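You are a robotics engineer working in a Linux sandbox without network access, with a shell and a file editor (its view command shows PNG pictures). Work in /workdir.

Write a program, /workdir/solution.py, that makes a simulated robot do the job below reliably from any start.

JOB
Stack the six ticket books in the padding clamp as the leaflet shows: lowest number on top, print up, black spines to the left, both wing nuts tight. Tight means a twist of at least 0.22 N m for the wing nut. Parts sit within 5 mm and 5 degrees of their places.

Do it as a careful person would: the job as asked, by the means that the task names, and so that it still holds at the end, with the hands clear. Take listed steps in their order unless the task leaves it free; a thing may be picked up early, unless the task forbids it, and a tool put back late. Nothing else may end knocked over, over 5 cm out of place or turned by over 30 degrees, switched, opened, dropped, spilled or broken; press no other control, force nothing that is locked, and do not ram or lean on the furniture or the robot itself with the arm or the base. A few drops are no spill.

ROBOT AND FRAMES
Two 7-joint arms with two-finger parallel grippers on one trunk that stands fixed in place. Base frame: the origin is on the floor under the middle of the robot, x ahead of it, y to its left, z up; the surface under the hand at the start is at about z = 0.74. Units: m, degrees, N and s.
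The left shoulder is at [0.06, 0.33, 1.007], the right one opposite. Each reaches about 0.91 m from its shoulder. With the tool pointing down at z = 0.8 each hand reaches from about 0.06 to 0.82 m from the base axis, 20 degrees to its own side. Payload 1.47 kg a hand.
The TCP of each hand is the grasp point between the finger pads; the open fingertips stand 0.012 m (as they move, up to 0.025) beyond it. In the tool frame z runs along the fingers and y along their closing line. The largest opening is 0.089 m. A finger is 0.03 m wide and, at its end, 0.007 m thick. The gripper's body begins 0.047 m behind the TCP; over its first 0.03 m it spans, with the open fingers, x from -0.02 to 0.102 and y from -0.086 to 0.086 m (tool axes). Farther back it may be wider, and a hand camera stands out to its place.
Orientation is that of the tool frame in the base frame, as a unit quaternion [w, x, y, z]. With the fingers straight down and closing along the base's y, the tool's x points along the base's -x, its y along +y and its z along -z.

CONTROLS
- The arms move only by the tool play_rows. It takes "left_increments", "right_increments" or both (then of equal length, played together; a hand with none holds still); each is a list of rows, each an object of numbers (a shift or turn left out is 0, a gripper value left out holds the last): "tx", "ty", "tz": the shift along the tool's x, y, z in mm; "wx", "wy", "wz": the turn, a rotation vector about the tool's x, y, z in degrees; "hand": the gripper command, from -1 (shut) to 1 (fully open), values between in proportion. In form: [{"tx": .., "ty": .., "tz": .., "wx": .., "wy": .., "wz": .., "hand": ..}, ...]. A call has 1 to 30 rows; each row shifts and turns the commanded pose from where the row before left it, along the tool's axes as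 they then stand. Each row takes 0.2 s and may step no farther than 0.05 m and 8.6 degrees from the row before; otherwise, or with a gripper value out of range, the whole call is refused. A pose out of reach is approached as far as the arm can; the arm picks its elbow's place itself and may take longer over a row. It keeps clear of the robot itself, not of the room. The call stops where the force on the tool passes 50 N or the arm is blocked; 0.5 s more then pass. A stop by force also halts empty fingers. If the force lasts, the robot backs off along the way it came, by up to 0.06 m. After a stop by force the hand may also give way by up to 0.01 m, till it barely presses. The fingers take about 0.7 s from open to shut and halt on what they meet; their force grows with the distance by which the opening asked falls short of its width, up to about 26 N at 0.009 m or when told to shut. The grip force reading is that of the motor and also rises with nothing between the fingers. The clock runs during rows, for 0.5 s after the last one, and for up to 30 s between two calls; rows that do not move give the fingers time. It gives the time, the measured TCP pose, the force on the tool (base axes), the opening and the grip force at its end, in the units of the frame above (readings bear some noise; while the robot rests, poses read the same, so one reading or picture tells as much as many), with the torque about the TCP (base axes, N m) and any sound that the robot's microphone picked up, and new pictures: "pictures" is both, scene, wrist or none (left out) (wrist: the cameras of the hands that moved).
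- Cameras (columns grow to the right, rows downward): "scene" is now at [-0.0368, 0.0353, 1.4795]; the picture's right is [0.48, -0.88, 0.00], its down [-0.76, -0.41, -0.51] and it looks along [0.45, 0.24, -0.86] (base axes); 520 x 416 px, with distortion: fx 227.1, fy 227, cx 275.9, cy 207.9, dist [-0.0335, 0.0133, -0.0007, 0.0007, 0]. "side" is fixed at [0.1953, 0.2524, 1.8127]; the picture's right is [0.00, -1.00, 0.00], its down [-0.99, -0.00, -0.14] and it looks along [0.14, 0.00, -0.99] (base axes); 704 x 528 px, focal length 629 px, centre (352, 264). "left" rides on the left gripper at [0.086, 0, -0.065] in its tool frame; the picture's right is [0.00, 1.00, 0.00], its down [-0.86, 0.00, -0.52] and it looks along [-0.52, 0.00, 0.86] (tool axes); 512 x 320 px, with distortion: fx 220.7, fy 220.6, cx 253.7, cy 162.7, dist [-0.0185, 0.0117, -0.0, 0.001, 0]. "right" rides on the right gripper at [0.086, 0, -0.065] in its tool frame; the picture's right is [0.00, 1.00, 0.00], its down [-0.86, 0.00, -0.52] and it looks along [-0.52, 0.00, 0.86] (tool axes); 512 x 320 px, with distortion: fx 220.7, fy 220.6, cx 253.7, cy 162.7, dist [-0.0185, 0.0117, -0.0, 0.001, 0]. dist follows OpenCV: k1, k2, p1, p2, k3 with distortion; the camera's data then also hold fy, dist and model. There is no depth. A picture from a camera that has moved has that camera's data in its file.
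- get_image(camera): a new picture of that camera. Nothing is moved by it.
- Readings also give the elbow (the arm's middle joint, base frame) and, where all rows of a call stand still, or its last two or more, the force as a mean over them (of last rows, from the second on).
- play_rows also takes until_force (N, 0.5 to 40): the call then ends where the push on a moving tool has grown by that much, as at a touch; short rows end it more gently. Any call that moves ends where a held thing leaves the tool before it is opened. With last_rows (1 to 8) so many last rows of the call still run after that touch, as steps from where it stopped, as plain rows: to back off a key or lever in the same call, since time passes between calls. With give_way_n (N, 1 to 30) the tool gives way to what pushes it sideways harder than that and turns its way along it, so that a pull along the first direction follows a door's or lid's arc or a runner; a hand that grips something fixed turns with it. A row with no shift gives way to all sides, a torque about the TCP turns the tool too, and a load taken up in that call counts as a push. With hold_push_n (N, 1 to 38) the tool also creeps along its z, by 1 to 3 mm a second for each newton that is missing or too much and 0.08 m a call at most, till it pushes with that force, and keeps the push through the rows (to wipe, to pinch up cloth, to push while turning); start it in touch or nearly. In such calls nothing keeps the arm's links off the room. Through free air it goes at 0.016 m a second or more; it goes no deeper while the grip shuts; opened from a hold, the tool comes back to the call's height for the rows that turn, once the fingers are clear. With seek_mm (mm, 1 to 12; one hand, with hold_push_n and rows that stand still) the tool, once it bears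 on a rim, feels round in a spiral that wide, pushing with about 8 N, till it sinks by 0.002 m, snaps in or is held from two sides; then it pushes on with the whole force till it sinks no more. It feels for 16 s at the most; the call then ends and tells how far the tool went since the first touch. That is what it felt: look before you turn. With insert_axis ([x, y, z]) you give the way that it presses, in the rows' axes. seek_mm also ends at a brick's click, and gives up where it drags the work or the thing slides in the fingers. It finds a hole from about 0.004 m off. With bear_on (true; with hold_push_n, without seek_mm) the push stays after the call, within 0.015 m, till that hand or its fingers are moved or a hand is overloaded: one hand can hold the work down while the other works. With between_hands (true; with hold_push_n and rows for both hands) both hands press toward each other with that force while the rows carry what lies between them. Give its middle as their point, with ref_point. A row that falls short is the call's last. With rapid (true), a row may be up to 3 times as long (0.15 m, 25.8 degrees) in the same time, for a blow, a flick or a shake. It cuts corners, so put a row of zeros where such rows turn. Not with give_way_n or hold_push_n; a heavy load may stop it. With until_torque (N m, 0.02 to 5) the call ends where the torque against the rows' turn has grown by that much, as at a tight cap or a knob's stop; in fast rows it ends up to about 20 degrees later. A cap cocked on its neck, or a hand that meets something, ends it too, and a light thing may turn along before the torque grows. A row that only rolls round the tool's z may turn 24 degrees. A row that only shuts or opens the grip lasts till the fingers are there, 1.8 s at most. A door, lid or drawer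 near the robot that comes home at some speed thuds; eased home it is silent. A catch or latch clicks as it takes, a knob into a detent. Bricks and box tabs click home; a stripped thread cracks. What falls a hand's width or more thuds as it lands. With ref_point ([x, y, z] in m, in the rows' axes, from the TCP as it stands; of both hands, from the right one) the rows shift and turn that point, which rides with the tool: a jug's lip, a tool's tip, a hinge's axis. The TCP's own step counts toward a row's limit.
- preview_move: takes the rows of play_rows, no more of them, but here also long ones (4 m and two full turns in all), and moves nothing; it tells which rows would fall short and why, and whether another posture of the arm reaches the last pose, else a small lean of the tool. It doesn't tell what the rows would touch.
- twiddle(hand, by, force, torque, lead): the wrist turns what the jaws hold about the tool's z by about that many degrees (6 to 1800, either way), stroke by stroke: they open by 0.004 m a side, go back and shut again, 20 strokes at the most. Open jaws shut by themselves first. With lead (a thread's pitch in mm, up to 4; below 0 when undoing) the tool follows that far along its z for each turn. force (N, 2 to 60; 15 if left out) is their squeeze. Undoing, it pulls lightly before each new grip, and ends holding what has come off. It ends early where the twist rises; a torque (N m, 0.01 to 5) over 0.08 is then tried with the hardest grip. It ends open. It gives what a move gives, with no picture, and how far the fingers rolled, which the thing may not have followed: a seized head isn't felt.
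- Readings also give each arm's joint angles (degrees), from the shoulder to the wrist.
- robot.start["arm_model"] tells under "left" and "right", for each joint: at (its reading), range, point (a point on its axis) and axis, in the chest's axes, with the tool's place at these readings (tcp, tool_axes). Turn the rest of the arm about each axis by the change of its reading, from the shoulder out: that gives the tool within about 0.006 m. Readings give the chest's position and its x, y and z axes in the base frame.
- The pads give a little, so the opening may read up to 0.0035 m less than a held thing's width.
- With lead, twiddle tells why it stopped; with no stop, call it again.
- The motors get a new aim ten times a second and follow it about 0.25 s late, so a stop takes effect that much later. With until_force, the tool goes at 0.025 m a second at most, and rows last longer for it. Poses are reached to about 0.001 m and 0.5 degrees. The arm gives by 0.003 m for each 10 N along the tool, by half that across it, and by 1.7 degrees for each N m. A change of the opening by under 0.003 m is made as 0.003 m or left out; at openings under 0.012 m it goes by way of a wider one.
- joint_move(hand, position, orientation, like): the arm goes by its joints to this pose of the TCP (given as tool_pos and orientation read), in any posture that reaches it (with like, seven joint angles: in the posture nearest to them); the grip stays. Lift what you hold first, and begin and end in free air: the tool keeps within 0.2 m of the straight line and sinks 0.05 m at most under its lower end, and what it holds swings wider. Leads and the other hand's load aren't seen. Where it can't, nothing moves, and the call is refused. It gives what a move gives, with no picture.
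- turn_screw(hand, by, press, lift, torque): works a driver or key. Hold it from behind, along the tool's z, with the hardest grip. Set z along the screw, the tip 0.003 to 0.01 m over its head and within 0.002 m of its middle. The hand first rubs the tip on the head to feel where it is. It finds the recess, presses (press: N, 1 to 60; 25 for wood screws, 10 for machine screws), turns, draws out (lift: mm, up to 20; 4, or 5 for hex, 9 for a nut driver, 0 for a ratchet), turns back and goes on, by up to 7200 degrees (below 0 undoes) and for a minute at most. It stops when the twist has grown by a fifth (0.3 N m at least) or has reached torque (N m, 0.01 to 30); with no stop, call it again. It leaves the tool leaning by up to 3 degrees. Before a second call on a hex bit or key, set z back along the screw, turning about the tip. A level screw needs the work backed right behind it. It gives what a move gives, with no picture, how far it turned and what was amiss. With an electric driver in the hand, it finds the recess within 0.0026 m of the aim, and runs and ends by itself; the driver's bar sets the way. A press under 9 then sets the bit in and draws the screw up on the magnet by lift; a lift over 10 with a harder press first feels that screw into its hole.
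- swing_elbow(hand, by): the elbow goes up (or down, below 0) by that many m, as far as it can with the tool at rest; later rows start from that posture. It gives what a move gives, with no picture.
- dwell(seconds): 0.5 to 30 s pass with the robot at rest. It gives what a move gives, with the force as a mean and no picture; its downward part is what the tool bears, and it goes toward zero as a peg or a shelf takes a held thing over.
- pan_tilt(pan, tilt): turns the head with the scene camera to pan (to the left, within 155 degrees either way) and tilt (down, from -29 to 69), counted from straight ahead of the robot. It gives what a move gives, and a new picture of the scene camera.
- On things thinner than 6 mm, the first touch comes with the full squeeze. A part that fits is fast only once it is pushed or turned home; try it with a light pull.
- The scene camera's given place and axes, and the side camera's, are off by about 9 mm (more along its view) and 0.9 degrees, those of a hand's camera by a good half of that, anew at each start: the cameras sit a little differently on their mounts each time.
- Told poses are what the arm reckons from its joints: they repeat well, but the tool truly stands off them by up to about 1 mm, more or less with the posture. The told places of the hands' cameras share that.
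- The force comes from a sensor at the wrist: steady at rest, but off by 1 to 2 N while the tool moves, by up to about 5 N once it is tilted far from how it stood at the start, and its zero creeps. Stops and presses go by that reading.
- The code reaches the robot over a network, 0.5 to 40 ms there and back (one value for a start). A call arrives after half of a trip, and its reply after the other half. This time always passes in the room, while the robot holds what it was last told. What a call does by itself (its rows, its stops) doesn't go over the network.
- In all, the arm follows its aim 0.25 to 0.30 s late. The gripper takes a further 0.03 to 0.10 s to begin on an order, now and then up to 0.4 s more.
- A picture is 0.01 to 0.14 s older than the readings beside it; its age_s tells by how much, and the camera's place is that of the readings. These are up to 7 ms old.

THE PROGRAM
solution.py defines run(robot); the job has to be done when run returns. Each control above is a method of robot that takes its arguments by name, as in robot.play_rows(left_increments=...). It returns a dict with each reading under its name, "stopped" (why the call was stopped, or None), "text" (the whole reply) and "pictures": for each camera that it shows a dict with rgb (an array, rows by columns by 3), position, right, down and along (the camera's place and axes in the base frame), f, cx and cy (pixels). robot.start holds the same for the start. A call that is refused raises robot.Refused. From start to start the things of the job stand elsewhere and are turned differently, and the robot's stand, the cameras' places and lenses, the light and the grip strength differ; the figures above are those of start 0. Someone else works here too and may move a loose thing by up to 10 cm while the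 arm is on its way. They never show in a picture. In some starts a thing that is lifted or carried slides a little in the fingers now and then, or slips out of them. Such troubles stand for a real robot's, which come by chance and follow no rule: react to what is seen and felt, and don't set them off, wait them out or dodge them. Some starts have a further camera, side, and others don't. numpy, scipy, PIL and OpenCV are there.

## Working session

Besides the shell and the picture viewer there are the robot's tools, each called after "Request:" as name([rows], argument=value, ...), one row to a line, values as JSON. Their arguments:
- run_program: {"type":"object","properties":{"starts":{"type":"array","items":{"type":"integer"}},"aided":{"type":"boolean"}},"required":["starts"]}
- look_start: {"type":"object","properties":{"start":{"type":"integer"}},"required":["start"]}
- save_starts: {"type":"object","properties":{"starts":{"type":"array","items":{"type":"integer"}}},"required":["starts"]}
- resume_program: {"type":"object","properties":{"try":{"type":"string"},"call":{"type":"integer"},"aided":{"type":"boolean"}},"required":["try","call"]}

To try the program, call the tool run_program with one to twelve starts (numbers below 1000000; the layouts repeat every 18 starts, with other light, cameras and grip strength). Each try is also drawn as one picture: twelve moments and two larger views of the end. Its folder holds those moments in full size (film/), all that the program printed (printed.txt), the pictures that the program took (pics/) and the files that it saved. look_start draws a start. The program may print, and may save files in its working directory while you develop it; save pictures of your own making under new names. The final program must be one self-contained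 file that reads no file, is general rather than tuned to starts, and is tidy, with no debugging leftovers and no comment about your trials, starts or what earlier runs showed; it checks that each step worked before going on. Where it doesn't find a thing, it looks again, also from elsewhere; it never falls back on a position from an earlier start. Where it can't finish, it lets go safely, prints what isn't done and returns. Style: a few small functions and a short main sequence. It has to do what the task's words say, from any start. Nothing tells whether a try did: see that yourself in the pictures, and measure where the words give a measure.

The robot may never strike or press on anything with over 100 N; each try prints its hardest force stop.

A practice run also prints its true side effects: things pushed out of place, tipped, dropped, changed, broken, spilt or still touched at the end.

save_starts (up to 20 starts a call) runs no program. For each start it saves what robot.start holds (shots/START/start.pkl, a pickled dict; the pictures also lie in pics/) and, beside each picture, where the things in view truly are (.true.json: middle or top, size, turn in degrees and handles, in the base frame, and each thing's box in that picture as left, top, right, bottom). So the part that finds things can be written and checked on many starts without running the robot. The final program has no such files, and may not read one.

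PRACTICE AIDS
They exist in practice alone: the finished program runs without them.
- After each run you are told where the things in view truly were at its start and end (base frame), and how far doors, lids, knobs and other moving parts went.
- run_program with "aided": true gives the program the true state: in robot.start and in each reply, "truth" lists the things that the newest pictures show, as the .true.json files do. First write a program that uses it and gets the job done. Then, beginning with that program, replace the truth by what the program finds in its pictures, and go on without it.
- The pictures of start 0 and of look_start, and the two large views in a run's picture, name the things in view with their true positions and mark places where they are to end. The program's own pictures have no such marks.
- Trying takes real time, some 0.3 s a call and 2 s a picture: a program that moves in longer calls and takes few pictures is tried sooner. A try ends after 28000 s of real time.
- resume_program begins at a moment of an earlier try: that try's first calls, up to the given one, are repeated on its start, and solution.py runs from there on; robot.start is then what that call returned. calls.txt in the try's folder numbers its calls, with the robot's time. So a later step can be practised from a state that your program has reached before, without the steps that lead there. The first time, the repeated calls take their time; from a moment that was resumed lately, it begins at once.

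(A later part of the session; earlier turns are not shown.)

View /workdir/tmp/side0.png

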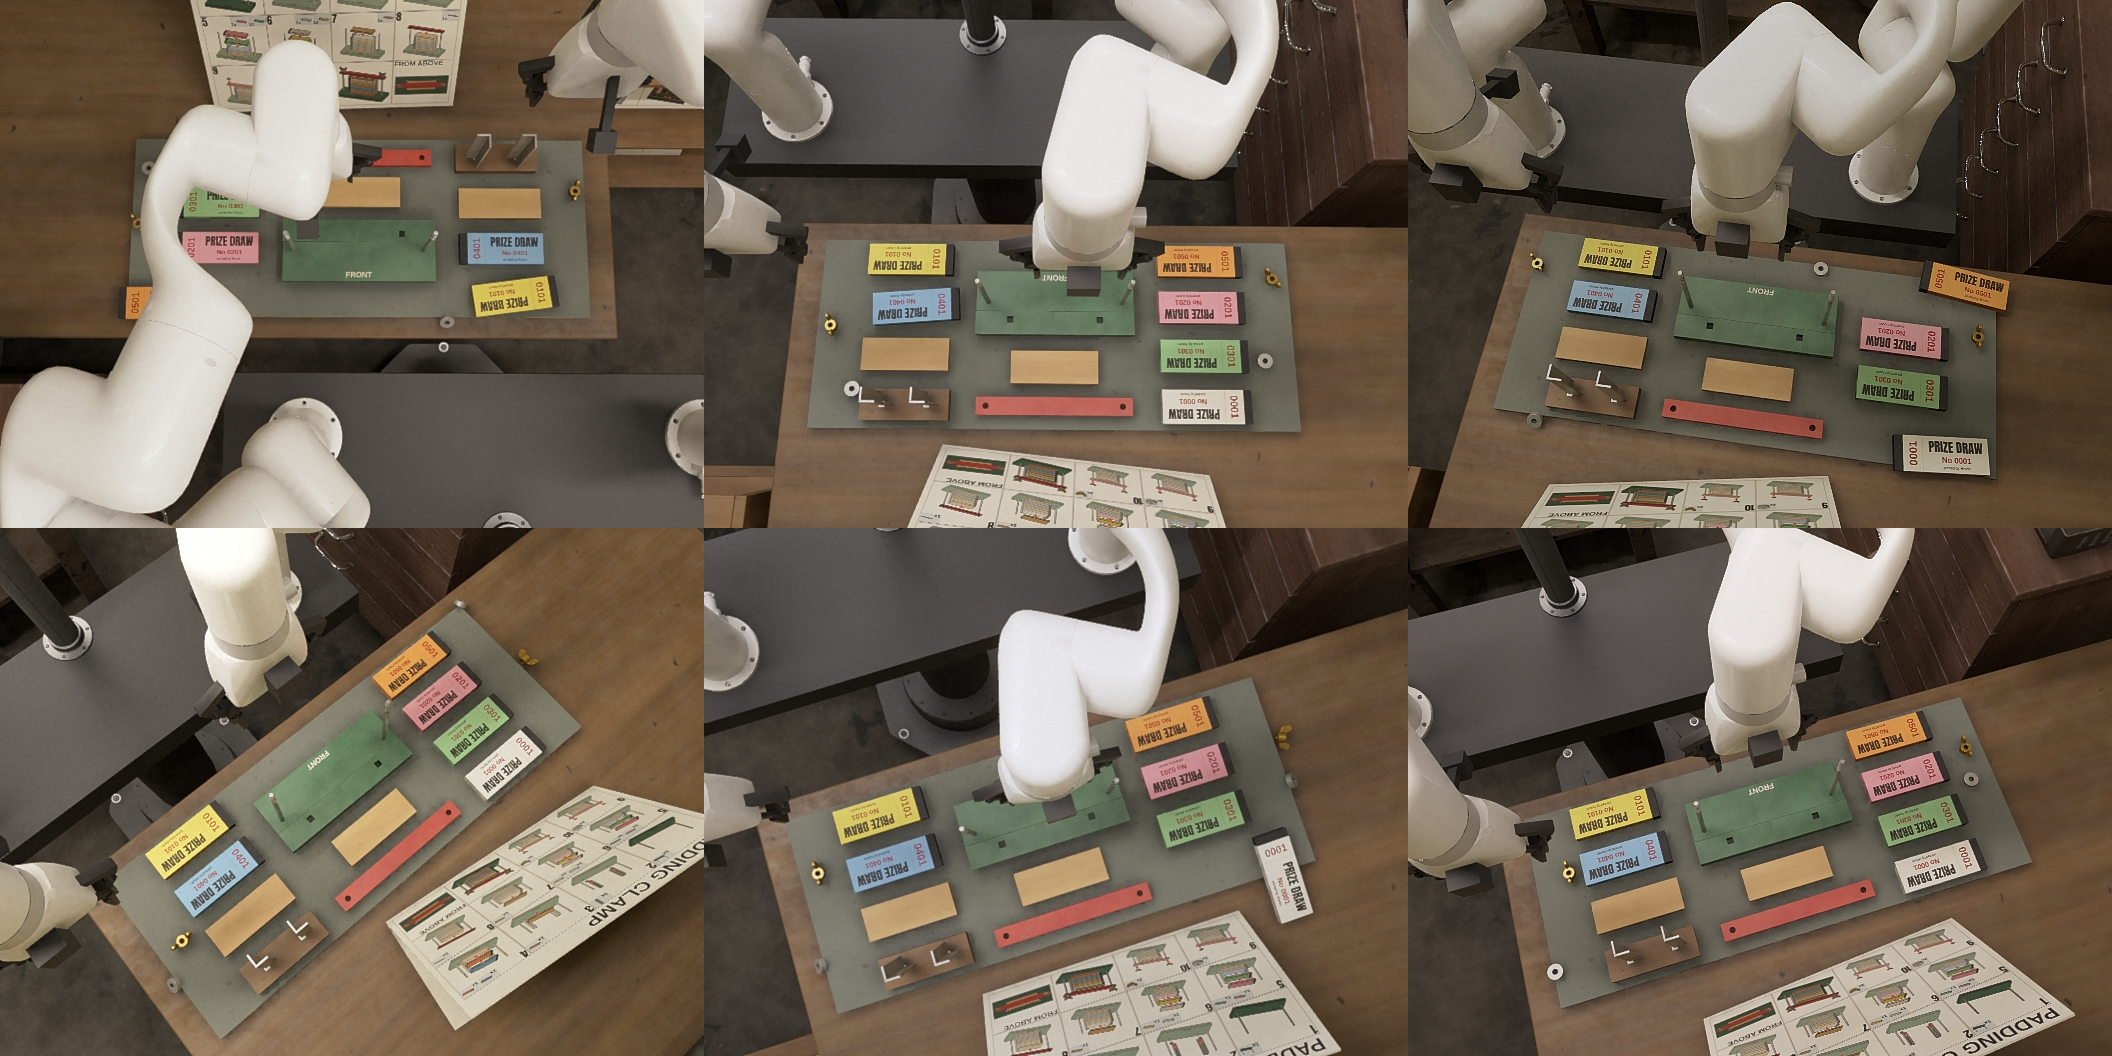

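View /workdir/tmp/side1.png

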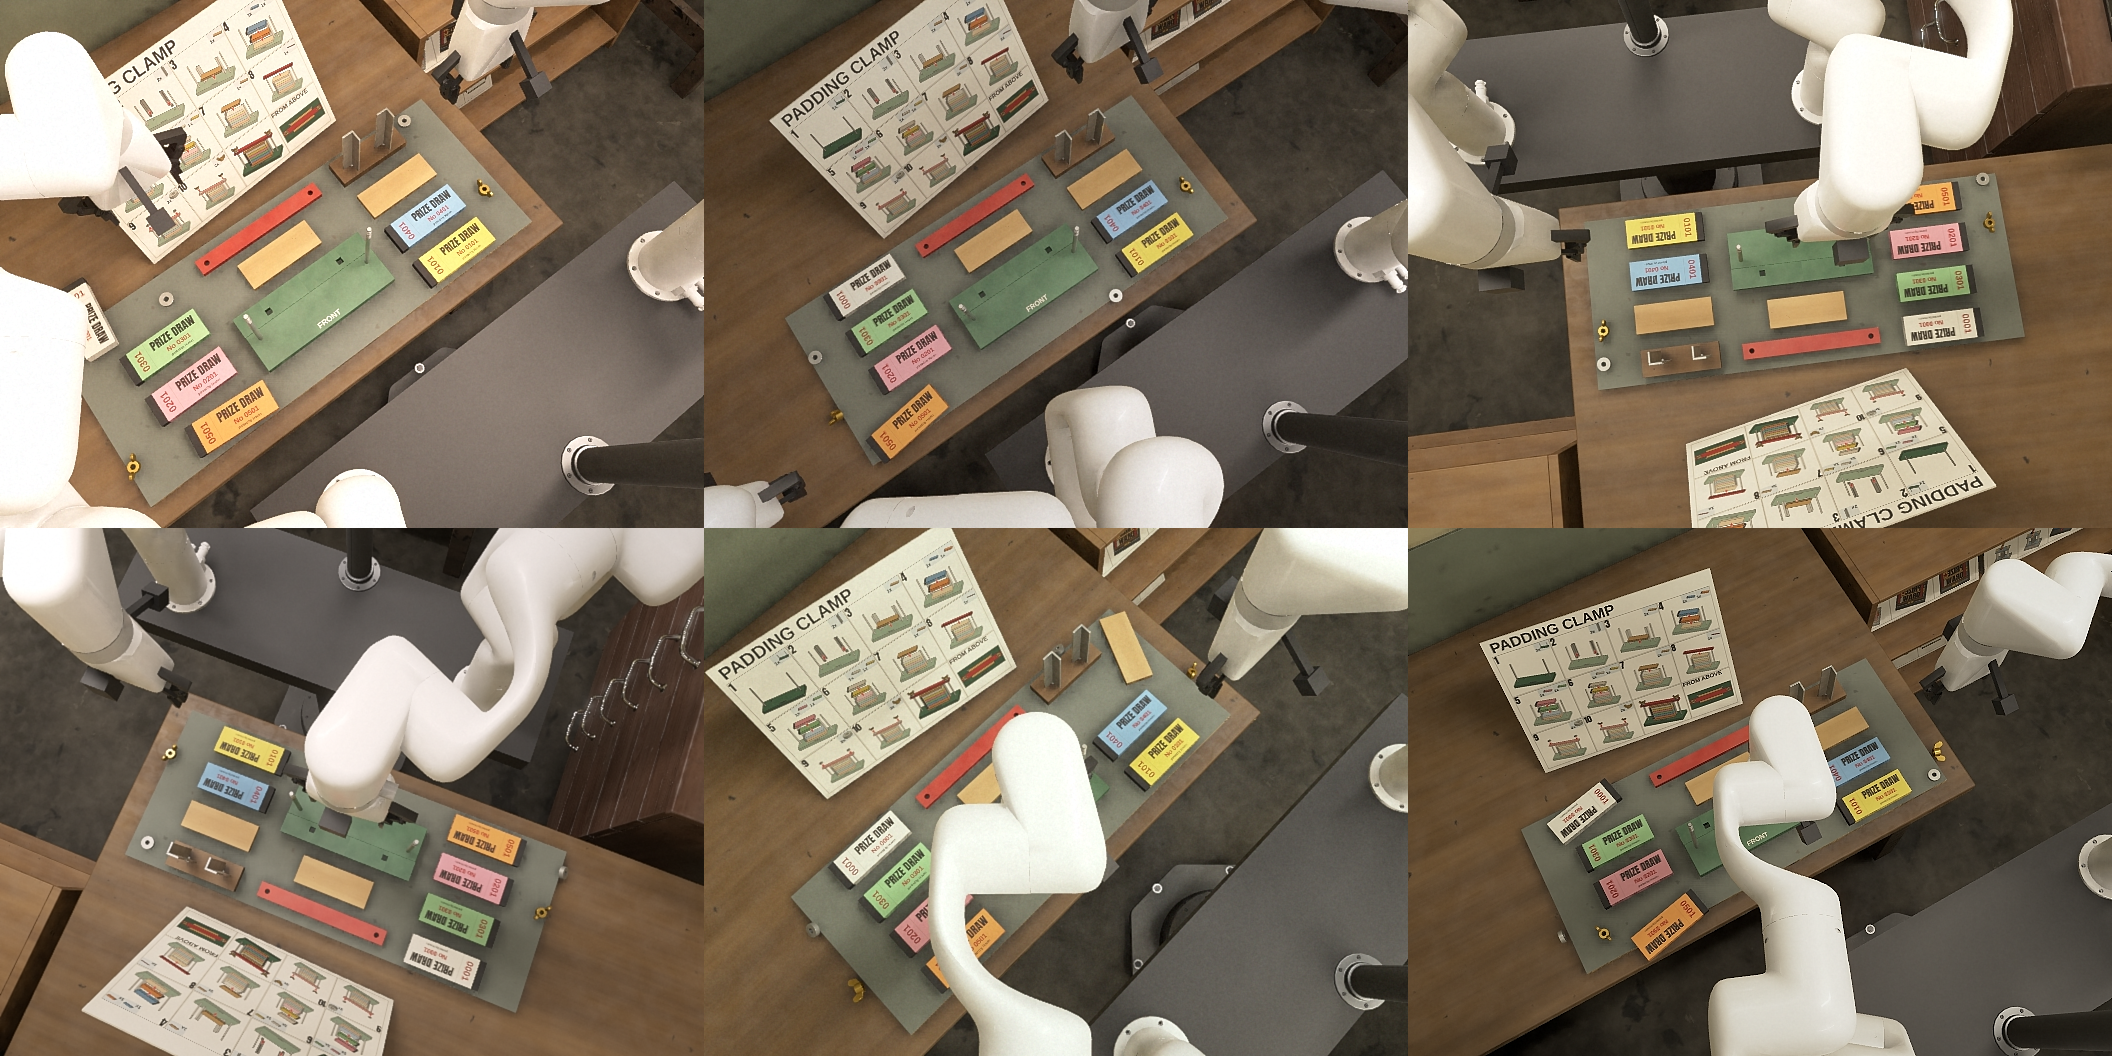

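View /workdir/tmp/side2.png

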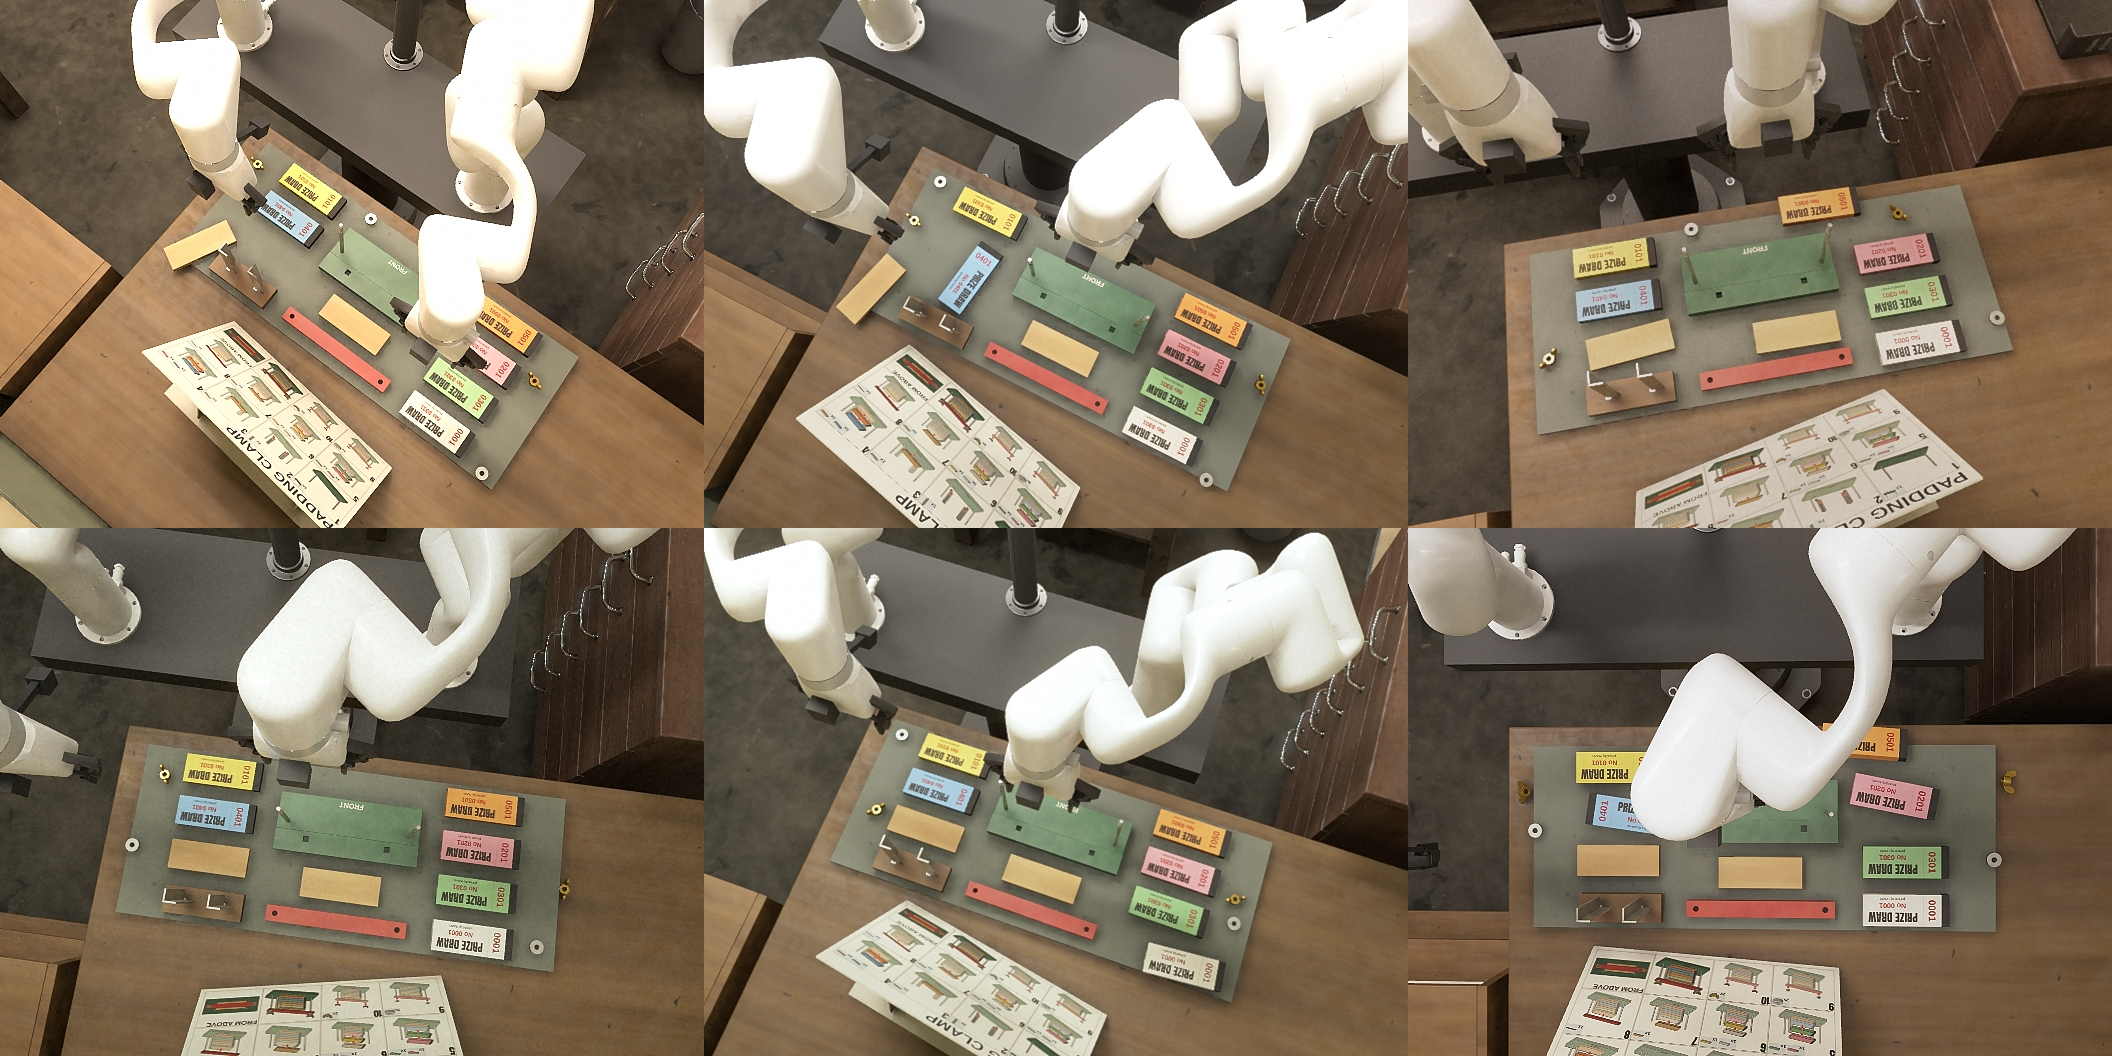

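```bash
cd /workdir; cat > tmp/tab.py <<'E'
import json,glob,pickle,sys
def truth(i):
    out=[]
    for f in sorted(glob.glob(f'shots/{i}/pics/*.true.json')):
        for t in json.load(open(f))['things']:
            if not any(o['name']==t['name'] and o['centre']==t['centre'] for o in out): out.append(t)
    return out
if __name__=='__main__':
  for i in map(int,sys.argv[1:]):
    s=pickle.load(open(f'shots/{i}/start.pkl','rb'))
    print('==',i,s['left_tool_pos'],s['left_orientation'],s['right_tool_pos'],s['right_orientation'],s['chest position'],s['head pan, tilt'],list(s['pictures']))
    for t in sorted(truth(i),key=lambda t:t['name']):
        if t['name'] in('steel collar','wing nut','padding clamp base'):
            print('  ',t['name'][:12],t['centre'],t['yaw'],t['tilt'],t['foot_top_z'])
E
python3 tmp/tab.py $(seq 0 17)
```

```text
== 0 [0.4325, 0.3032, 1.0208] [0.0, 0.0, 1.0, -0.001] [0.5228, -0.0255, 1.0557] [0.001, 0.0, 1.0, -0.001] [0.0, 0.0001, 1.007] [28.4, 59.2] ['scene', 'right', 'left', 'side']
   padding clam [0.367, 0.24, 0.839] -90.0 0 [0.752, 0.925]
   steel collar [0.512, 0.603, 0.756] 109.0 0 [0.752, 0.76]
   steel collar [0.25, 0.092, 0.751] -55.0 45 [0.736, 0.766]
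   wing nut [0.414, 0.615, 0.763] -146.0 0 [0.752, 0.773]
   wing nut [0.473, -0.13, 0.763] -13.0 0 [0.752, 0.773]
== 1 [0.4313, 0.1679, 1.0765] [0.001, -0.001, 1.0, 0.0] [0.4101, -0.2141, 1.0526] [0.001, 0.001, 1.0, 0.001] [-0.0001, 0.0, 1.0069] [13.1, 56.9] ['scene', 'right', 'left', 'side']
   padding clam [0.417, 0.14, 0.839] -90.0 0 [0.752, 0.925]
   steel collar [0.507, 0.479, 0.756] -148.0 0 [0.752, 0.76]
   steel collar [0.556, -0.182, 0.756] -179.0 0 [0.752, 0.76]
   wing nut [0.372, 0.5, 0.763] 35.0 0 [0.752, 0.773]
   wing nut [0.455, -0.225, 0.763] -164.0 0 [0.752, 0.773]
== 2 [0.3714, 0.1256, 1.0705] [0.0, -0.001, 1.0, 0.0] [0.3615, -0.1514, 1.1035] [0.0, 0.0, 1.0, 0.0] [-0.0, -0.0002, 1.0071] [20.3, 59.2] ['scene', 'right', 'left', 'side']
   padding clam [0.367, 0.14, 0.839] -90.0 0 [0.752, 0.925]
   steel collar [0.267, 0.235, 0.756] 24.0 0 [0.752, 0.76]
   steel collar [0.575, -0.18, 0.751] -57.0 39 [0.737, 0.764]
   wing nut [0.352, 0.498, 0.763] 0.0 0 [0.752, 0.773]
   wing nut [0.323, -0.241, 0.763] 44.0 0 [0.752, 0.773]
== 3 [0.3633, 0.1463, 1.0872] [0.0, -0.001, 1.0, 0.0] [0.4217, -0.1906, 1.0437] [0.0, 0.0, 1.0, 0.0] [0.0, 0.0, 1.007] [10.0, 53.8] ['scene', 'right', 'left', 'side']
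   padding clam [0.417, 0.19, 0.839] -90.0 0 [0.752, 0.925]
   steel collar [0.306, 0.585, 0.752] -139.0 49 [0.737, 0.767]
   steel collar [0.507, -0.206, 0.751] 38.0 46 [0.736, 0.766]
   wing nut [0.462, 0.6, 0.749] 178.0 90 [0.735, 0.763]
   wing nut [0.464, -0.156, 0.763] -85.0 0 [0.752, 0.773]
== 4 [0.45, 0.1069, 1.0064] [0.0, 0.0, 1.0, 0.0] [0.4018, -0.2301, 1.0923] [0.0, 0.0, 1.0, 0.0] [0.0, -0.0001, 1.007] [13.0, 54.9] ['scene', 'right', 'left', 'side']
   padding clam [0.467, 0.09, 0.839] -90.0 0 [0.752, 0.925]
   steel collar [0.536, 0.486, 0.751] 69.0 47 [0.738, 0.765]
   steel collar [0.588, -0.306, 0.751] -107.0 47 [0.738, 0.765]
   wing nut [0.466, 0.498, 0.749] 160.0 90 [0.733, 0.765]
   wing nut [0.452, -0.268, 0.763] 0.0 0 [0.752, 0.773]
== 5 [0.4075, 0.2197, 1.0498] [-0.001, 0.001, 1.0, 0.0] [0.4492, -0.1106, 1.0278] [0.0, 0.0, 1.0, 0.0] [0.0, 0.0004, 1.0069] [24.8, 57.2] ['scene', 'right', 'left', 'side']
   padding clam [0.417, 0.24, 0.839] -90.0 0 [0.752, 0.925]
   steel collar [0.457, 0.586, 0.756] -25.0 0 [0.752, 0.76]
   steel collar [0.562, -0.145, 0.756] 159.0 0 [0.752, 0.76]
   wing nut [0.402, 0.598, 0.763] 0.0 0 [0.752, 0.773]
   wing nut [0.419, -0.093, 0.763] -178.0 0 [0.752, 0.773]
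== 6 [0.557, 0.3142, 1.0256] [0.001, -0.001, 1.0, 0.0] [0.4357, -0.156, 1.0183] [0.0, -0.001, 1.0, 0.0] [0.0, 0.0001, 1.0071] [19.8, 59.5] ['scene', 'right', 'left', 'side']
   steel collar [0.52, 0.387, 0.756] 120.0 0 [0.752, 0.76]
   steel collar [0.546, -0.142, 0.756] -18.0 0 [0.752, 0.76]
   wing nut [0.322, 0.568, 0.763] -34.0 0 [0.752, 0.773]
   wing nut [0.352, -0.168, 0.763] 0.0 0 [0.752, 0.773]
== 7 [0.2688, 0.6716, 1.0586] [0.0, 0.0, 1.0, 0.0] [0.5383, -0.028, 1.0376] [0.0, 0.0, 1.0, 0.0] [0.0, 0.0002, 1.0072] [27.7, 57.7] ['scene', 'right', 'left', 'side']
   steel collar [0.472, 0.617, 0.756] 22.0 0 [0.752, 0.76]
   steel collar [0.258, 0.114, 0.756] -13.0 0 [0.752, 0.76]
   wing nut [0.364, 0.64, 0.756] 116.0 53 [0.733, 0.78]
   wing nut [0.352, -0.118, 0.763] 0.0 0 [0.752, 0.773]
== 8 [0.3868, 0.2528, 1.0922] [0.0, 0.001, 1.0, 0.0] [0.3749, -0.114, 1.1056] [0.0, 0.001, 1.0, 0.0] [0.0, -0.0001, 1.007] [24.1, 57.7] ['scene', 'right', 'left', 'side']
   padding clam [0.367, 0.24, 0.839] -90.0 0 [0.752, 0.925]
   steel collar [0.267, 0.601, 0.756] -173.0 0 [0.752, 0.76]
   steel collar [0.522, -0.134, 0.756] -93.0 0 [0.752, 0.76]
   wing nut [0.352, 0.598, 0.763] 0.0 0 [0.752, 0.773]
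   wing nut [0.463, -0.129, 0.763] 167.0 0 [0.752, 0.773]
== 9 [0.4224, 0.1892, 1.0836] [0.0, 0.0, 1.0, 0.0] [0.3666, -0.1371, 1.0788] [0.0, -0.001, 1.0, 0.0] [-0.0001, -0.0001, 1.007] [17.3, 56.3] ['scene', 'right', 'left', 'side']
   padding clam [0.417, 0.19, 0.839] -90.0 0 [0.752, 0.925]
   steel collar [0.347, 0.586, 0.752] -19.0 49 [0.737, 0.767]
   steel collar [0.58, -0.166, 0.756] 81.0 0 [0.752, 0.76]
   wing nut [0.433, 0.566, 0.763] 146.0 0 [0.752, 0.773]
   wing nut [0.406, -0.198, 0.763] 161.0 0 [0.752, 0.773]
== 10 [0.4041, 0.2256, 1.054] [0.001, -0.001, 1.0, 0.0] [0.3793, -0.0971, 1.0701] [0.0, -0.001, 1.0, 0.0] [-0.0, 0.0002, 1.0072] [15.9, 54.2] ['scene', 'right', 'left', 'side']
   padding clam [0.467, 0.19, 0.839] -90.0 0 [0.752, 0.925]
   steel collar [0.598, 0.588, 0.751] -115.0 41 [0.738, 0.764]
   steel collar [0.675, -0.068, 0.751] 21.0 42 [0.738, 0.764]
   wing nut [0.473, 0.597, 0.749] 163.0 90 [0.735, 0.763]
   wing nut [0.465, -0.213, 0.753] 119.0 23 [0.735, 0.772]
== 11 [0.4077, 0.2189, 1.0471] [0.0, 0.0, 1.0, 0.0] [0.4406, -0.1395, 1.0354] [0.0, -0.001, 1.0, 0.0] [-0.0002, -0.0002, 1.007] [23.1, 55.4] ['scene', 'right', 'left', 'side']
   padding clam [0.467, 0.24, 0.839] -90.0 0 [0.752, 0.925]
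   steel collar [0.44, 0.642, 0.752] -3.0 90 [0.737, 0.766]
   steel collar [0.377, -0.13, 0.756] 166.0 0 [0.752, 0.76]
   wing nut [0.406, 0.571, 0.763] 23.0 0 [0.752, 0.773]
   wing nut [0.416, -0.168, 0.749] 164.0 90 [0.734, 0.765]
== 12 [0.4629, 0.4428, 1.0088] [0.0, 0.0, 1.0, 0.0] [0.4622, 0.023, 1.0366] [0.0, 0.0, 1.0, 0.0] [-0.0, -0.0002, 1.0071] [27.5, 58.5] ['scene', 'right', 'left', 'side']
   padding clam [0.367, 0.29, 0.839] -90.0 0 [0.752, 0.925]
   steel collar [0.554, 0.648, 0.756] 147.0 0 [0.752, 0.76]
   steel collar [0.27, 0.183, 0.756] -58.0 0 [0.752, 0.76]
   wing nut [0.352, 0.634, 0.763] 68.0 0 [0.752, 0.773]
   wing nut [0.315, -0.082, 0.763] -97.0 0 [0.752, 0.773]
== 13 [0.3776, 0.2679, 1.0626] [0.0, -0.001, 1.0, 0.0] [0.4884, -0.0557, 1.0276] [0.0, 0.0, 1.0, 0.0] [-0.0, 0.0001, 1.0073] [20.3, 55.7] ['scene', 'right', 'left', 'side']
   padding clam [0.417, 0.29, 0.839] -90.0 0 [0.752, 0.925]
   steel collar [0.615, 0.635, 0.756] -136.0 0 [0.752, 0.76]
   steel collar [0.329, -0.072, 0.756] 83.0 0 [0.752, 0.76]
   wing nut [0.414, 0.658, 0.763] -154.0 0 [0.752, 0.773]
   wing nut [0.423, -0.079, 0.763] 77.0 0 [0.752, 0.773]
== 14 [0.4088, 0.217, 1.0596] [0.001, 0.001, 1.0, 0.0] [0.3836, -0.0774, 1.0671] [0.0, 0.0, 1.0, -0.001] [0.0001, -0.0, 1.0071] [13.7, 53.8] ['scene', 'right', 'left', 'side']
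   padding clam [0.467, 0.19, 0.839] -90.0 0 [0.752, 0.925]
   steel collar [0.611, 0.567, 0.756] 172.0 0 [0.752, 0.76]
   steel collar [0.362, 0.087, 0.756] -69.0 0 [0.752, 0.76]
   wing nut [0.398, 0.452, 0.763] 35.0 0 [0.752, 0.773]
   wing nut [0.551, -0.172, 0.763] -43.0 0 [0.752, 0.773]
== 15 [0.3683, 0.1319, 1.1024] [0.0, 0.0, 1.0, 0.001] [0.4142, -0.208, 1.035] [0.002, 0.001, 1.0, 0.0] [-0.0, -0.0001, 1.0069] [19.8, 56.9] ['scene', 'right', 'left', 'side']
   padding clam [0.417, 0.19, 0.839] -90.0 0 [0.752, 0.925]
   steel collar [0.578, 0.545, 0.756] 100.0 0 [0.752, 0.76]
   steel collar [0.496, -0.191, 0.756] 44.0 0 [0.752, 0.76]
   wing nut [0.471, 0.589, 0.751] -10.0 0 [0.74, 0.761]
   wing nut [0.362, -0.156, 0.763] -153.0 0 [0.752, 0.773]
== 16 [0.4057, 0.2249, 1.0643] [0.002, -0.001, 1.0, -0.001] [0.3805, -0.094, 1.0614] [0.0, 0.0, 1.0, 0.0] [-0.0, -0.0, 1.007] [21.8, 57.9] ['scene', 'right', 'left', 'side']
   padding clam [0.367, 0.24, 0.839] -90.0 0 [0.752, 0.925]
   steel collar [0.432, 0.598, 0.756] -90.0 0 [0.752, 0.76]
   steel collar [0.286, -0.121, 0.756] -23.0 0 [0.752, 0.76]
   wing nut [0.389, 0.588, 0.763] -62.0 0 [0.752, 0.773]
   wing nut [0.447, -0.104, 0.763] -41.0 0 [0.752, 0.773]
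== 17 [0.3877, 0.0498, 1.0612] [0.0, 0.001, 1.0, -0.001] [0.4671, -0.3698, 1.0299] [0.0, 0.0, 1.0, -0.001] [0.0003, 0.0001, 1.0069] [8.5, 56.3] ['scene', 'right', 'left', 'side']
   padding clam [0.417, 0.09, 0.839] -90.0 0 [0.752, 0.925]
   steel collar [0.497, 0.475, 0.756] -173.0 0 [0.752, 0.76]
   steel collar [0.451, -0.294, 0.756] -87.0 0 [0.752, 0.76]
   wing nut [0.368, 0.502, 0.749] -11.0 90 [0.735, 0.763]
   wing nut [0.385, -0.321, 0.748] 6.0 127 [0.734, 0.762]
```

Request:
look_start(start=7)

```text
time: 0.0
left_tool_pos: [0.2688, 0.6716, 1.0586]
left_orientation: [0.0, 0.0, 1.0, 0.0]
left_wrist_force: [0.0, 0.0, 0.0]
left_torque: [0.0, 0.0, 0.0]
left_width: 0.0888
left_finger_force: 0.0
left_joint angles: [-64.3, -15.4, 5.0, 117.7, 1.3, 77.6, 120.2]
left_elbow: [0.052, 0.304, 1.3029]
right_tool_pos: [0.5383, -0.028, 1.0376]
right_orientation: [0.0, 0.0, 1.0, 0.0]
right_wrist_force: [0.0, 0.0, 0.0]
right_torque: [0.0, 0.0, 0.0]
right_width: 0.0888
right_finger_force: 0.1
right_joint angles: [9.5, 19.5, 28.5, 82.7, -9.3, 80.2, -141.8]
right_elbow: [0.1953, -0.2821, 1.2682]
chest position: [0.0, 0.0002, 1.0072]
chest axes: [[1.0, 0.0, 0.0], [0.0, 1.0, 0.0], [0.0, 0.0, 1.0]]
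head pan, tilt: [27.7, 57.7]
pictures: runs/002_start7/pics/000_scene.png, runs/002_start7/pics/000_right.png, runs/002_start7/pics/000_left.png, runs/002_start7/pics/000_side.png
```

```bash
cd /workdir; python3 -c "
import cv2,numpy as np
im=cv2.imread('shots/7/pics/000_side.png')[0:250,50:360]
cv2.imwrite('tmp/a.png',cv2.resize(im,None,fx=4,fy=4,interpolation=cv2.INTER_CUBIC))
"; cat > tmp/tab2.py <<'E'
import sys; sys.path.insert(0,'tmp')
from tab import truth
for i in range(18):
    T=truth(i)
    b=[t for t in T if t['name']=='top bar']
    if not b: print(i,'no bar'); continue
    b=b[0]['centre']
    print(i,b[:2],'|',' '.join(f"{t['name'][:4]}({t['centre'][0]-b[0]+0.164:.3f},{t['centre'][1]-b[1]:.3f},{t['yaw']:.0f}{'' if t['tilt']==0 else ',T%d'%t['tilt']})" for t in sorted(T,key=lambda t:t['name']) if t['name'] not in('steel collar','wing nut')))
E
python3 tmp/tab2.py
```

```text
0 [0.531, 0.24] | blue(0.005,-0.240,-90) corn(0.156,-0.193,-90) corn(0.156,-0.263,-90) gree(0.084,0.240,-90) oran(-0.088,0.329,-89) padd(-0.000,0.000,-90) pink(0.005,0.240,-90) pres(0.084,-0.240,-90) pres(0.103,0.000,-90) top (0.164,0.000,-90) whit(0.163,0.240,-90) yell(-0.075,-0.261,98)
1 [0.581, 0.14] | blue(0.006,-0.227,-86) corn(0.156,-0.192,-90) corn(0.156,-0.262,-90) gree(0.084,0.240,-90) oran(-0.073,0.240,-90) padd(0.000,0.000,-90) pink(0.005,0.240,-90) pres(0.084,-0.240,-90) pres(0.103,0.000,-90) top (0.164,0.000,-90) whit(0.163,0.240,-90) yell(-0.073,-0.240,-90)
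2 [0.531, 0.14] | blue(0.005,-0.240,-90) corn(0.156,-0.192,-90) corn(0.156,-0.262,-90) gree(0.084,0.240,-90) oran(-0.100,0.334,82) padd(-0.000,0.000,-90) pink(0.005,0.240,-90) pres(0.084,-0.240,-90) pres(0.103,0.000,-90) top (0.164,0.000,-90) whit(0.177,0.303,95) yell(-0.073,-0.240,-90)
3 [0.581, 0.19] | blue(0.005,-0.240,-90) corn(0.156,-0.192,-90) corn(0.156,-0.262,-90) gree(0.084,0.240,-90) oran(-0.073,0.240,-90) padd(0.000,0.000,-90) pink(0.005,0.240,-90) pres(0.084,-0.240,-90) pres(0.103,0.000,-90) top (0.164,0.000,-90) whit(0.163,0.240,-90) yell(-0.073,-0.240,-90)
4 [0.631, 0.09] | blue(0.005,-0.240,-90) corn(0.156,-0.192,-90) corn(0.156,-0.262,-90) gree(0.084,0.240,-90) oran(-0.073,0.240,-90) padd(0.000,0.000,-90) pink(0.005,0.240,-90) pres(0.084,-0.240,-90) pres(0.103,0.000,-90) top (0.164,0.000,-90) whit(0.204,0.329,2,T9) yell(-0.073,-0.240,-90)
5 [0.581, 0.24] | blue(0.005,-0.240,-90) corn(0.156,-0.193,-90) corn(0.156,-0.263,-90) gree(0.084,0.240,-90) oran(-0.073,0.240,-90) padd(0.000,0.000,-90) pink(0.005,0.240,-90) pres(0.084,-0.240,-90) pres(0.103,0.000,-90) top (0.164,0.000,-90) whit(0.163,0.240,-90) yell(-0.073,-0.240,-90)
6 [0.531, 0.19] | blue(0.005,-0.240,-90) corn(0.156,-0.192,-90) corn(0.156,-0.262,-90) gree(0.084,0.240,-90) oran(-0.076,0.216,-94) padd(0.339,-0.019,-85) pink(0.005,0.240,-90) pres(0.084,-0.240,-90) pres(0.103,0.000,-90) top (0.164,0.000,-90) whit(0.204,0.320,177,T9) yell(-0.073,-0.240,-90)
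7 [0.531, 0.24] | blue(0.005,-0.240,-90) corn(0.156,-0.193,-90) corn(0.156,-0.263,-90) gree(0.084,0.240,-90) oran(-0.085,0.301,-83) padd(0.352,-0.029,-82) pink(0.005,0.240,-90) pres(0.084,-0.240,-90) pres(0.103,0.000,-90) top (0.164,0.000,-90) whit(0.163,0.240,-90) yell(-0.073,-0.240,-90)
8 [0.531, 0.24] | blue(0.005,-0.240,-90) corn(0.156,-0.193,-90) corn(0.156,-0.263,-90) gree(0.084,0.240,-90) oran(-0.073,0.240,-90) padd(-0.000,0.000,-90) pink(0.005,0.240,-90) pres(0.084,-0.240,-90) pres(0.103,0.000,-90) top (0.164,0.000,-90) whit(0.163,0.240,-90) yell(-0.073,-0.240,-90)
9 [0.581, 0.19] | blue(0.005,-0.240,-90) corn(0.156,-0.192,-90) corn(0.156,-0.262,-90) gree(0.084,0.240,-90) oran(-0.073,0.240,-90) padd(0.000,0.000,-90) pink(0.005,0.240,-90) pres(0.084,-0.240,-90) pres(0.103,0.000,-90) top (0.164,0.000,-90) whit(0.163,0.240,-90) yell(-0.073,-0.240,-90)
10 [0.631, 0.19] | blue(0.005,-0.240,-90) corn(0.156,-0.192,-90) corn(0.156,-0.262,-90) gree(0.084,0.240,-90) oran(-0.073,0.240,-90) padd(0.000,0.000,-90) pink(0.005,0.240,-90) pres(0.118,-0.348,155) pres(0.103,0.000,-90) top (0.164,0.000,-90) whit(0.163,0.240,-90) yell(-0.073,-0.240,-90)
11 [0.631, 0.24] | blue(0.005,-0.240,-90) corn(0.155,-0.192,-90) corn(0.156,-0.262,-90) gree(0.084,0.240,-90) oran(-0.104,0.217,102) padd(0.000,0.000,-90) pink(0.005,0.240,-90) pres(0.084,-0.240,-90) pres(0.103,0.000,-90) top (0.164,0.000,-90) whit(0.170,0.265,103) yell(-0.073,-0.240,-90)
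12 [0.531, 0.29] | blue(0.005,-0.240,-90) corn(0.156,-0.193,-90) corn(0.156,-0.263,-90) gree(0.084,0.240,-90) oran(-0.073,0.240,-90) padd(-0.000,0.000,-90) pink(0.005,0.240,-90) pres(0.159,-0.352,153) pres(0.103,0.000,-90) top (0.164,0.000,-90) whit(0.163,0.240,-90) yell(-0.073,-0.240,-90)
13 [0.581, 0.29] | blue(0.057,-0.215,-9) corn(0.155,-0.192,-90) corn(0.155,-0.262,-90) gree(0.084,0.240,-90) oran(-0.073,0.240,-90) padd(0.000,0.000,-90) pink(0.005,0.240,-90) pres(0.162,-0.378,165) pres(0.103,0.000,-90) top (0.164,0.000,-90) whit(0.163,0.240,-90) yell(-0.073,-0.240,-90)
14 [0.631, 0.19] | blue(0.005,-0.240,-90) corn(0.156,-0.193,-90) corn(0.156,-0.263,-90) gree(0.084,0.240,-90) oran(-0.108,0.128,-91) padd(0.000,0.000,-90) pink(0.005,0.240,-90) pres(0.083,-0.229,95) pres(0.110,0.044,-91) top (0.164,0.000,-90) whit(0.163,0.240,-90) yell(-0.073,-0.240,-90)
15 [0.581, 0.19] | blue(0.005,-0.240,-90) corn(0.156,-0.192,-90) corn(0.156,-0.262,-90) gree(0.084,0.240,-90) oran(-0.073,0.240,-90) padd(0.000,0.000,-90) pink(0.005,0.240,-90) pres(0.084,-0.240,-90) pres(0.103,0.000,-90) top (0.164,0.000,-90) whit(0.163,0.240,-90) yell(-0.073,-0.240,-90)
16 [0.531, 0.24] | blue(0.005,-0.240,-90) corn(0.155,-0.192,-90) corn(0.156,-0.262,-90) gree(0.084,0.240,-90) oran(-0.073,0.240,-90) padd(-0.000,0.000,-90) pink(0.005,0.240,-90) pres(0.084,-0.240,-90) pres(0.103,0.000,-90) top (0.164,0.000,-90) whit(0.170,0.293,-85) yell(-0.073,-0.240,-90)
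17 [0.581, 0.09] | blue(0.006,-0.222,82) corn(0.156,-0.193,-90) corn(0.156,-0.263,-90) gree(0.084,0.240,-90) oran(-0.114,0.172,-95,T21) padd(0.000,0.000,-90) pink(-0.024,0.222,-101) pres(0.084,-0.240,-90) pres(0.103,0.000,-90) top (0.164,0.000,-90) whit(0.163,0.240,-90) yell(-0.073,-0.240,-90)
```

View /workdir/runs/002_start7/pics/000_side.png

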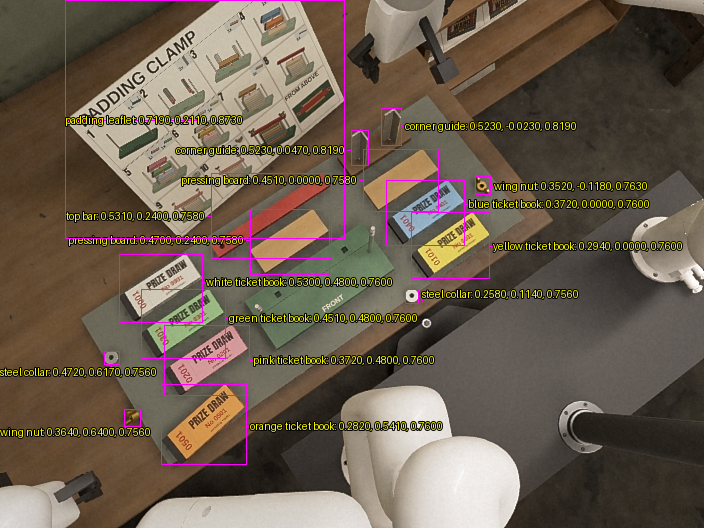

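View /workdir/tmp/a.png

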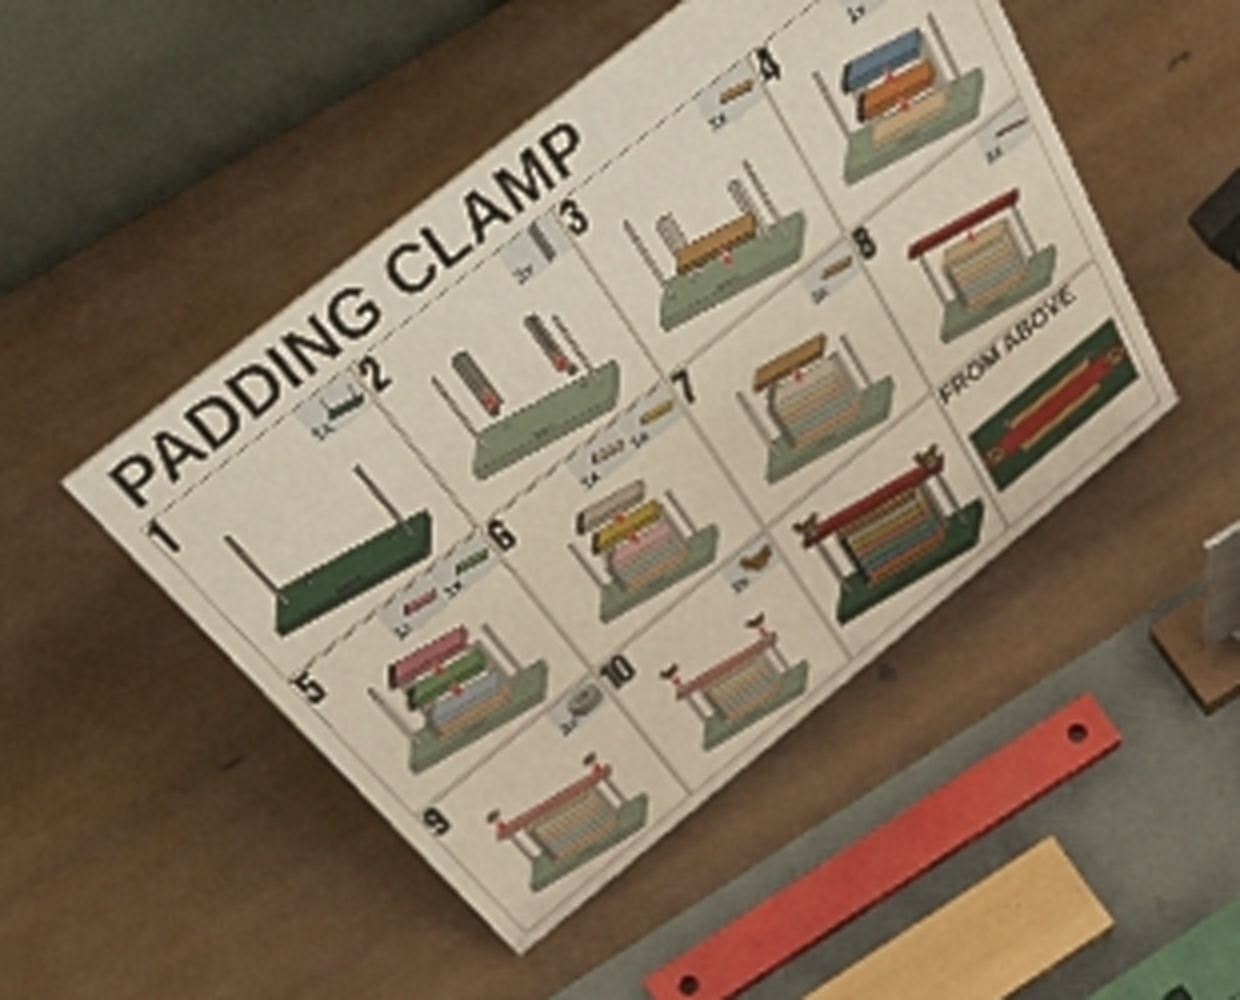

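```bash
cd /workdir; python3 - <<'E'
import sys; sys.path.insert(0,'tmp')
from tab import truth
for i in (6,7):
  for t in truth(i):
    if 'leaf' in t['name']: print(t)
names=set()
for i in range(18):
  for t in truth(i): names.add(t['name'])
print(names)
E
cat > lib0.py <<'E'
import numpy as np, cv2, pickle
from scipy.spatial.transform import Rotation as Rot

def qR(q): return Rot.from_quat([q[1],q[2],q[3],q[0]]).as_matrix()
def Rq(R):
    x,y,z,w=Rot.from_matrix(R).as_quat(); return [float(w),float(x),float(y),float(z)]
def Rz(a): return Rot.from_euler('z',a,degrees=True).as_matrix()
def Ry(a): return Rot.from_euler('y',a,degrees=True).as_matrix()
def Rx(a): return Rot.from_euler('x',a,degrees=True).as_matrix()
def down(head,tilt=0):
    """tool pointing down, tool x (camera side) along heading `head`; tilt about tool y"""
    return Rz(head)@np.diag([1.,-1,-1])@Ry(tilt)
class Bot:
    def __init__(s,robot):
        s.r=robot; s.last=robot.start; s.n=0
    def pose(s,h): return np.array(s.last[h+'_tool_pos']),qR(s.last[h+'_orientation'])
    def call(s,name,**k):
        s.last=getattr(s.r,name)(**k)
        if s.last['stopped']: print('STOP',name,s.last['stopped'])
        return s.last
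    def rows(s,p0,R0,p,R,step=45,astep=8,hand=None):
        rv=Rot.from_matrix(R0.T@R).as_rotvec(degrees=True)
        n=int(max(1,np.ceil(np.linalg.norm(p-p0)*1000/step),np.ceil(np.linalg.norm(rv)/astep)))
        out=[];Rc=R0
        for i in range(n):
            t=Rc.T@(p-p0)*1000/n; w=rv/n
            row=dict(tx=t[0],ty=t[1],tz=t[2],wx=w[0],wy=w[1],wz=w[2])
            row={k:float(v) for k,v in row.items()}
            if hand is not None: row['hand']=hand
            out.append(row); Rc=Rc@Rot.from_rotvec(w,degrees=True).as_matrix()
        return out
    def move(s,h,p=None,R=None,step=45,astep=8,hand=None,**k):
        p0,R0=s.pose(h)
        p=p0 if p is None else np.array(p,float); R=R0 if R is None else R
        rows=s.rows(p0,R0,p,R,step,astep,hand)
        while rows:
            r=s.call('play_rows',**{h+'_increments':rows[:30]},**k); rows=rows[30:]
            if r['stopped']: break
        p1,R1=s.pose(h)
        e=np.linalg.norm(p1-p)*1000; a=np.degrees(Rot.from_matrix(R1.T@R).magnitude())
        print(f'move {h} ->{np.round(p1,4)} err {e:.1f}mm {a:.1f}deg q',s.last[h+'_joint angles'],'F',s.last[h+'_wrist_force'],'w',s.last[h+'_width'])
        return r
    def jmove(s,h,p,R,like=None):
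        k=dict(hand=h,position=[float(v) for v in p],orientation=Rq(R))
        if like is not None: k['like']=[float(v) for v in like]
        r=s.call('joint_move',**k); print('jmove',h,r[h+'_tool_pos'],r[h+'_joint angles'],'t',r['time']); return r
    def grip(s,h,v,n=1): return s.call('play_rows',**{h+'_increments':[{'hand':v}]*n})
    def pic(s,cam,name=None):
        r=s.r.get_image(camera=cam); p=dict(r['pictures'][cam]); 
        s.n+=1; name=name or f'p{s.n:03d}'
        p['reading']={k:v for k,v in s.last.items() if k not in('pictures','text')}; p['truth']=r.get('truth'); p['cam']=cam
        pickle.dump(p,open(name+'.pkl','wb'))
        return p
E
cat > body.py <<'E'
def run(robot):
    b=Bot(robot)
    r=robot.get_image(camera='left'); print({k:v for k,v in r.items() if k!='pictures'})
    b.move('right',[0.4,-0.25,1.05])
    b.move('left',[0.35,0.5,1.06])
    b.move('left',[0.45,0.33,1.06])
    # leaflet close-ups
    for (x,y,z) in [(0.60,0.33,1.03),(0.60,0.21,1.03),(0.60,0.10,1.03),(0.56,0.12,0.97),(0.56,0.30,0.97)]:
        b.move('left',[x,y,z],down(180,0)@Ry(-15)); b.pic('left')
    b.move('left',[0.45,0.24,1.0],down(180)); 
    b.move('left',[0.42,0.24,0.96],down(180,25)); b.pic('left')
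    b.move('left',[0.35,0.24,0.96],down(180,0)); b.pic('left')
    b.move('left',[0.35,0.45,1.05],down(180,0));
    b.move('right',[0.50,0.012,0.94],down(180,0)); b.pic('right')
    b.move('right',[0.523,0.012,0.92],down(180,0)); b.pic('right')
    b.move('right',[0.56,0.012,0.94],down(180,20)); b.pic('right')
    b.move('right',[0.352,-0.118,0.94],down(180,0)); 
    b.move('right',[0.352,-0.118,0.80],down(180,0)); b.pic('right')
    b.grip('right',-1); b.pic('right'); b.grip('right',1)
    b.move('right',[0.352,-0.118,1.0],down(180,0)); 
    b.move('left',[0.364,0.64,1.0],down(180,0));
    b.move('left',[0.364,0.64,0.80],down(180,0)); b.pic('left')
    b.move('left',[0.472,0.617,0.80],down(180,0)); b.pic('left')
    b.pic('side'); b.pic('scene')
E
cat lib0.py body.py > solution.py
```

```text
{'name': 'padding leaflet', 'centre': [0.706, 0.171, 0.873], 'size': [0.42, 0.193, 0.265], 'yaw': -85.0, 'tilt': 0, 'foot_top_z': [0.74, 1.005], 'box': [-12, 117, 325, 329]}
{'name': 'padding leaflet', 'centre': [0.719, 0.211, 0.873], 'size': [0.42, 0.193, 0.265], 'yaw': -82.0, 'tilt': 0, 'foot_top_z': [0.74, 1.005], 'box': [-12, 229, 172, 329]}
{'wing nut', 'padding clamp base', 'pink ticket book', 'white ticket book', 'corner guide', 'blue ticket book', 'yellow ticket book', 'orange ticket book', 'padding leaflet', 'steel collar', 'pressing board', 'green ticket book', 'top bar'}
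```

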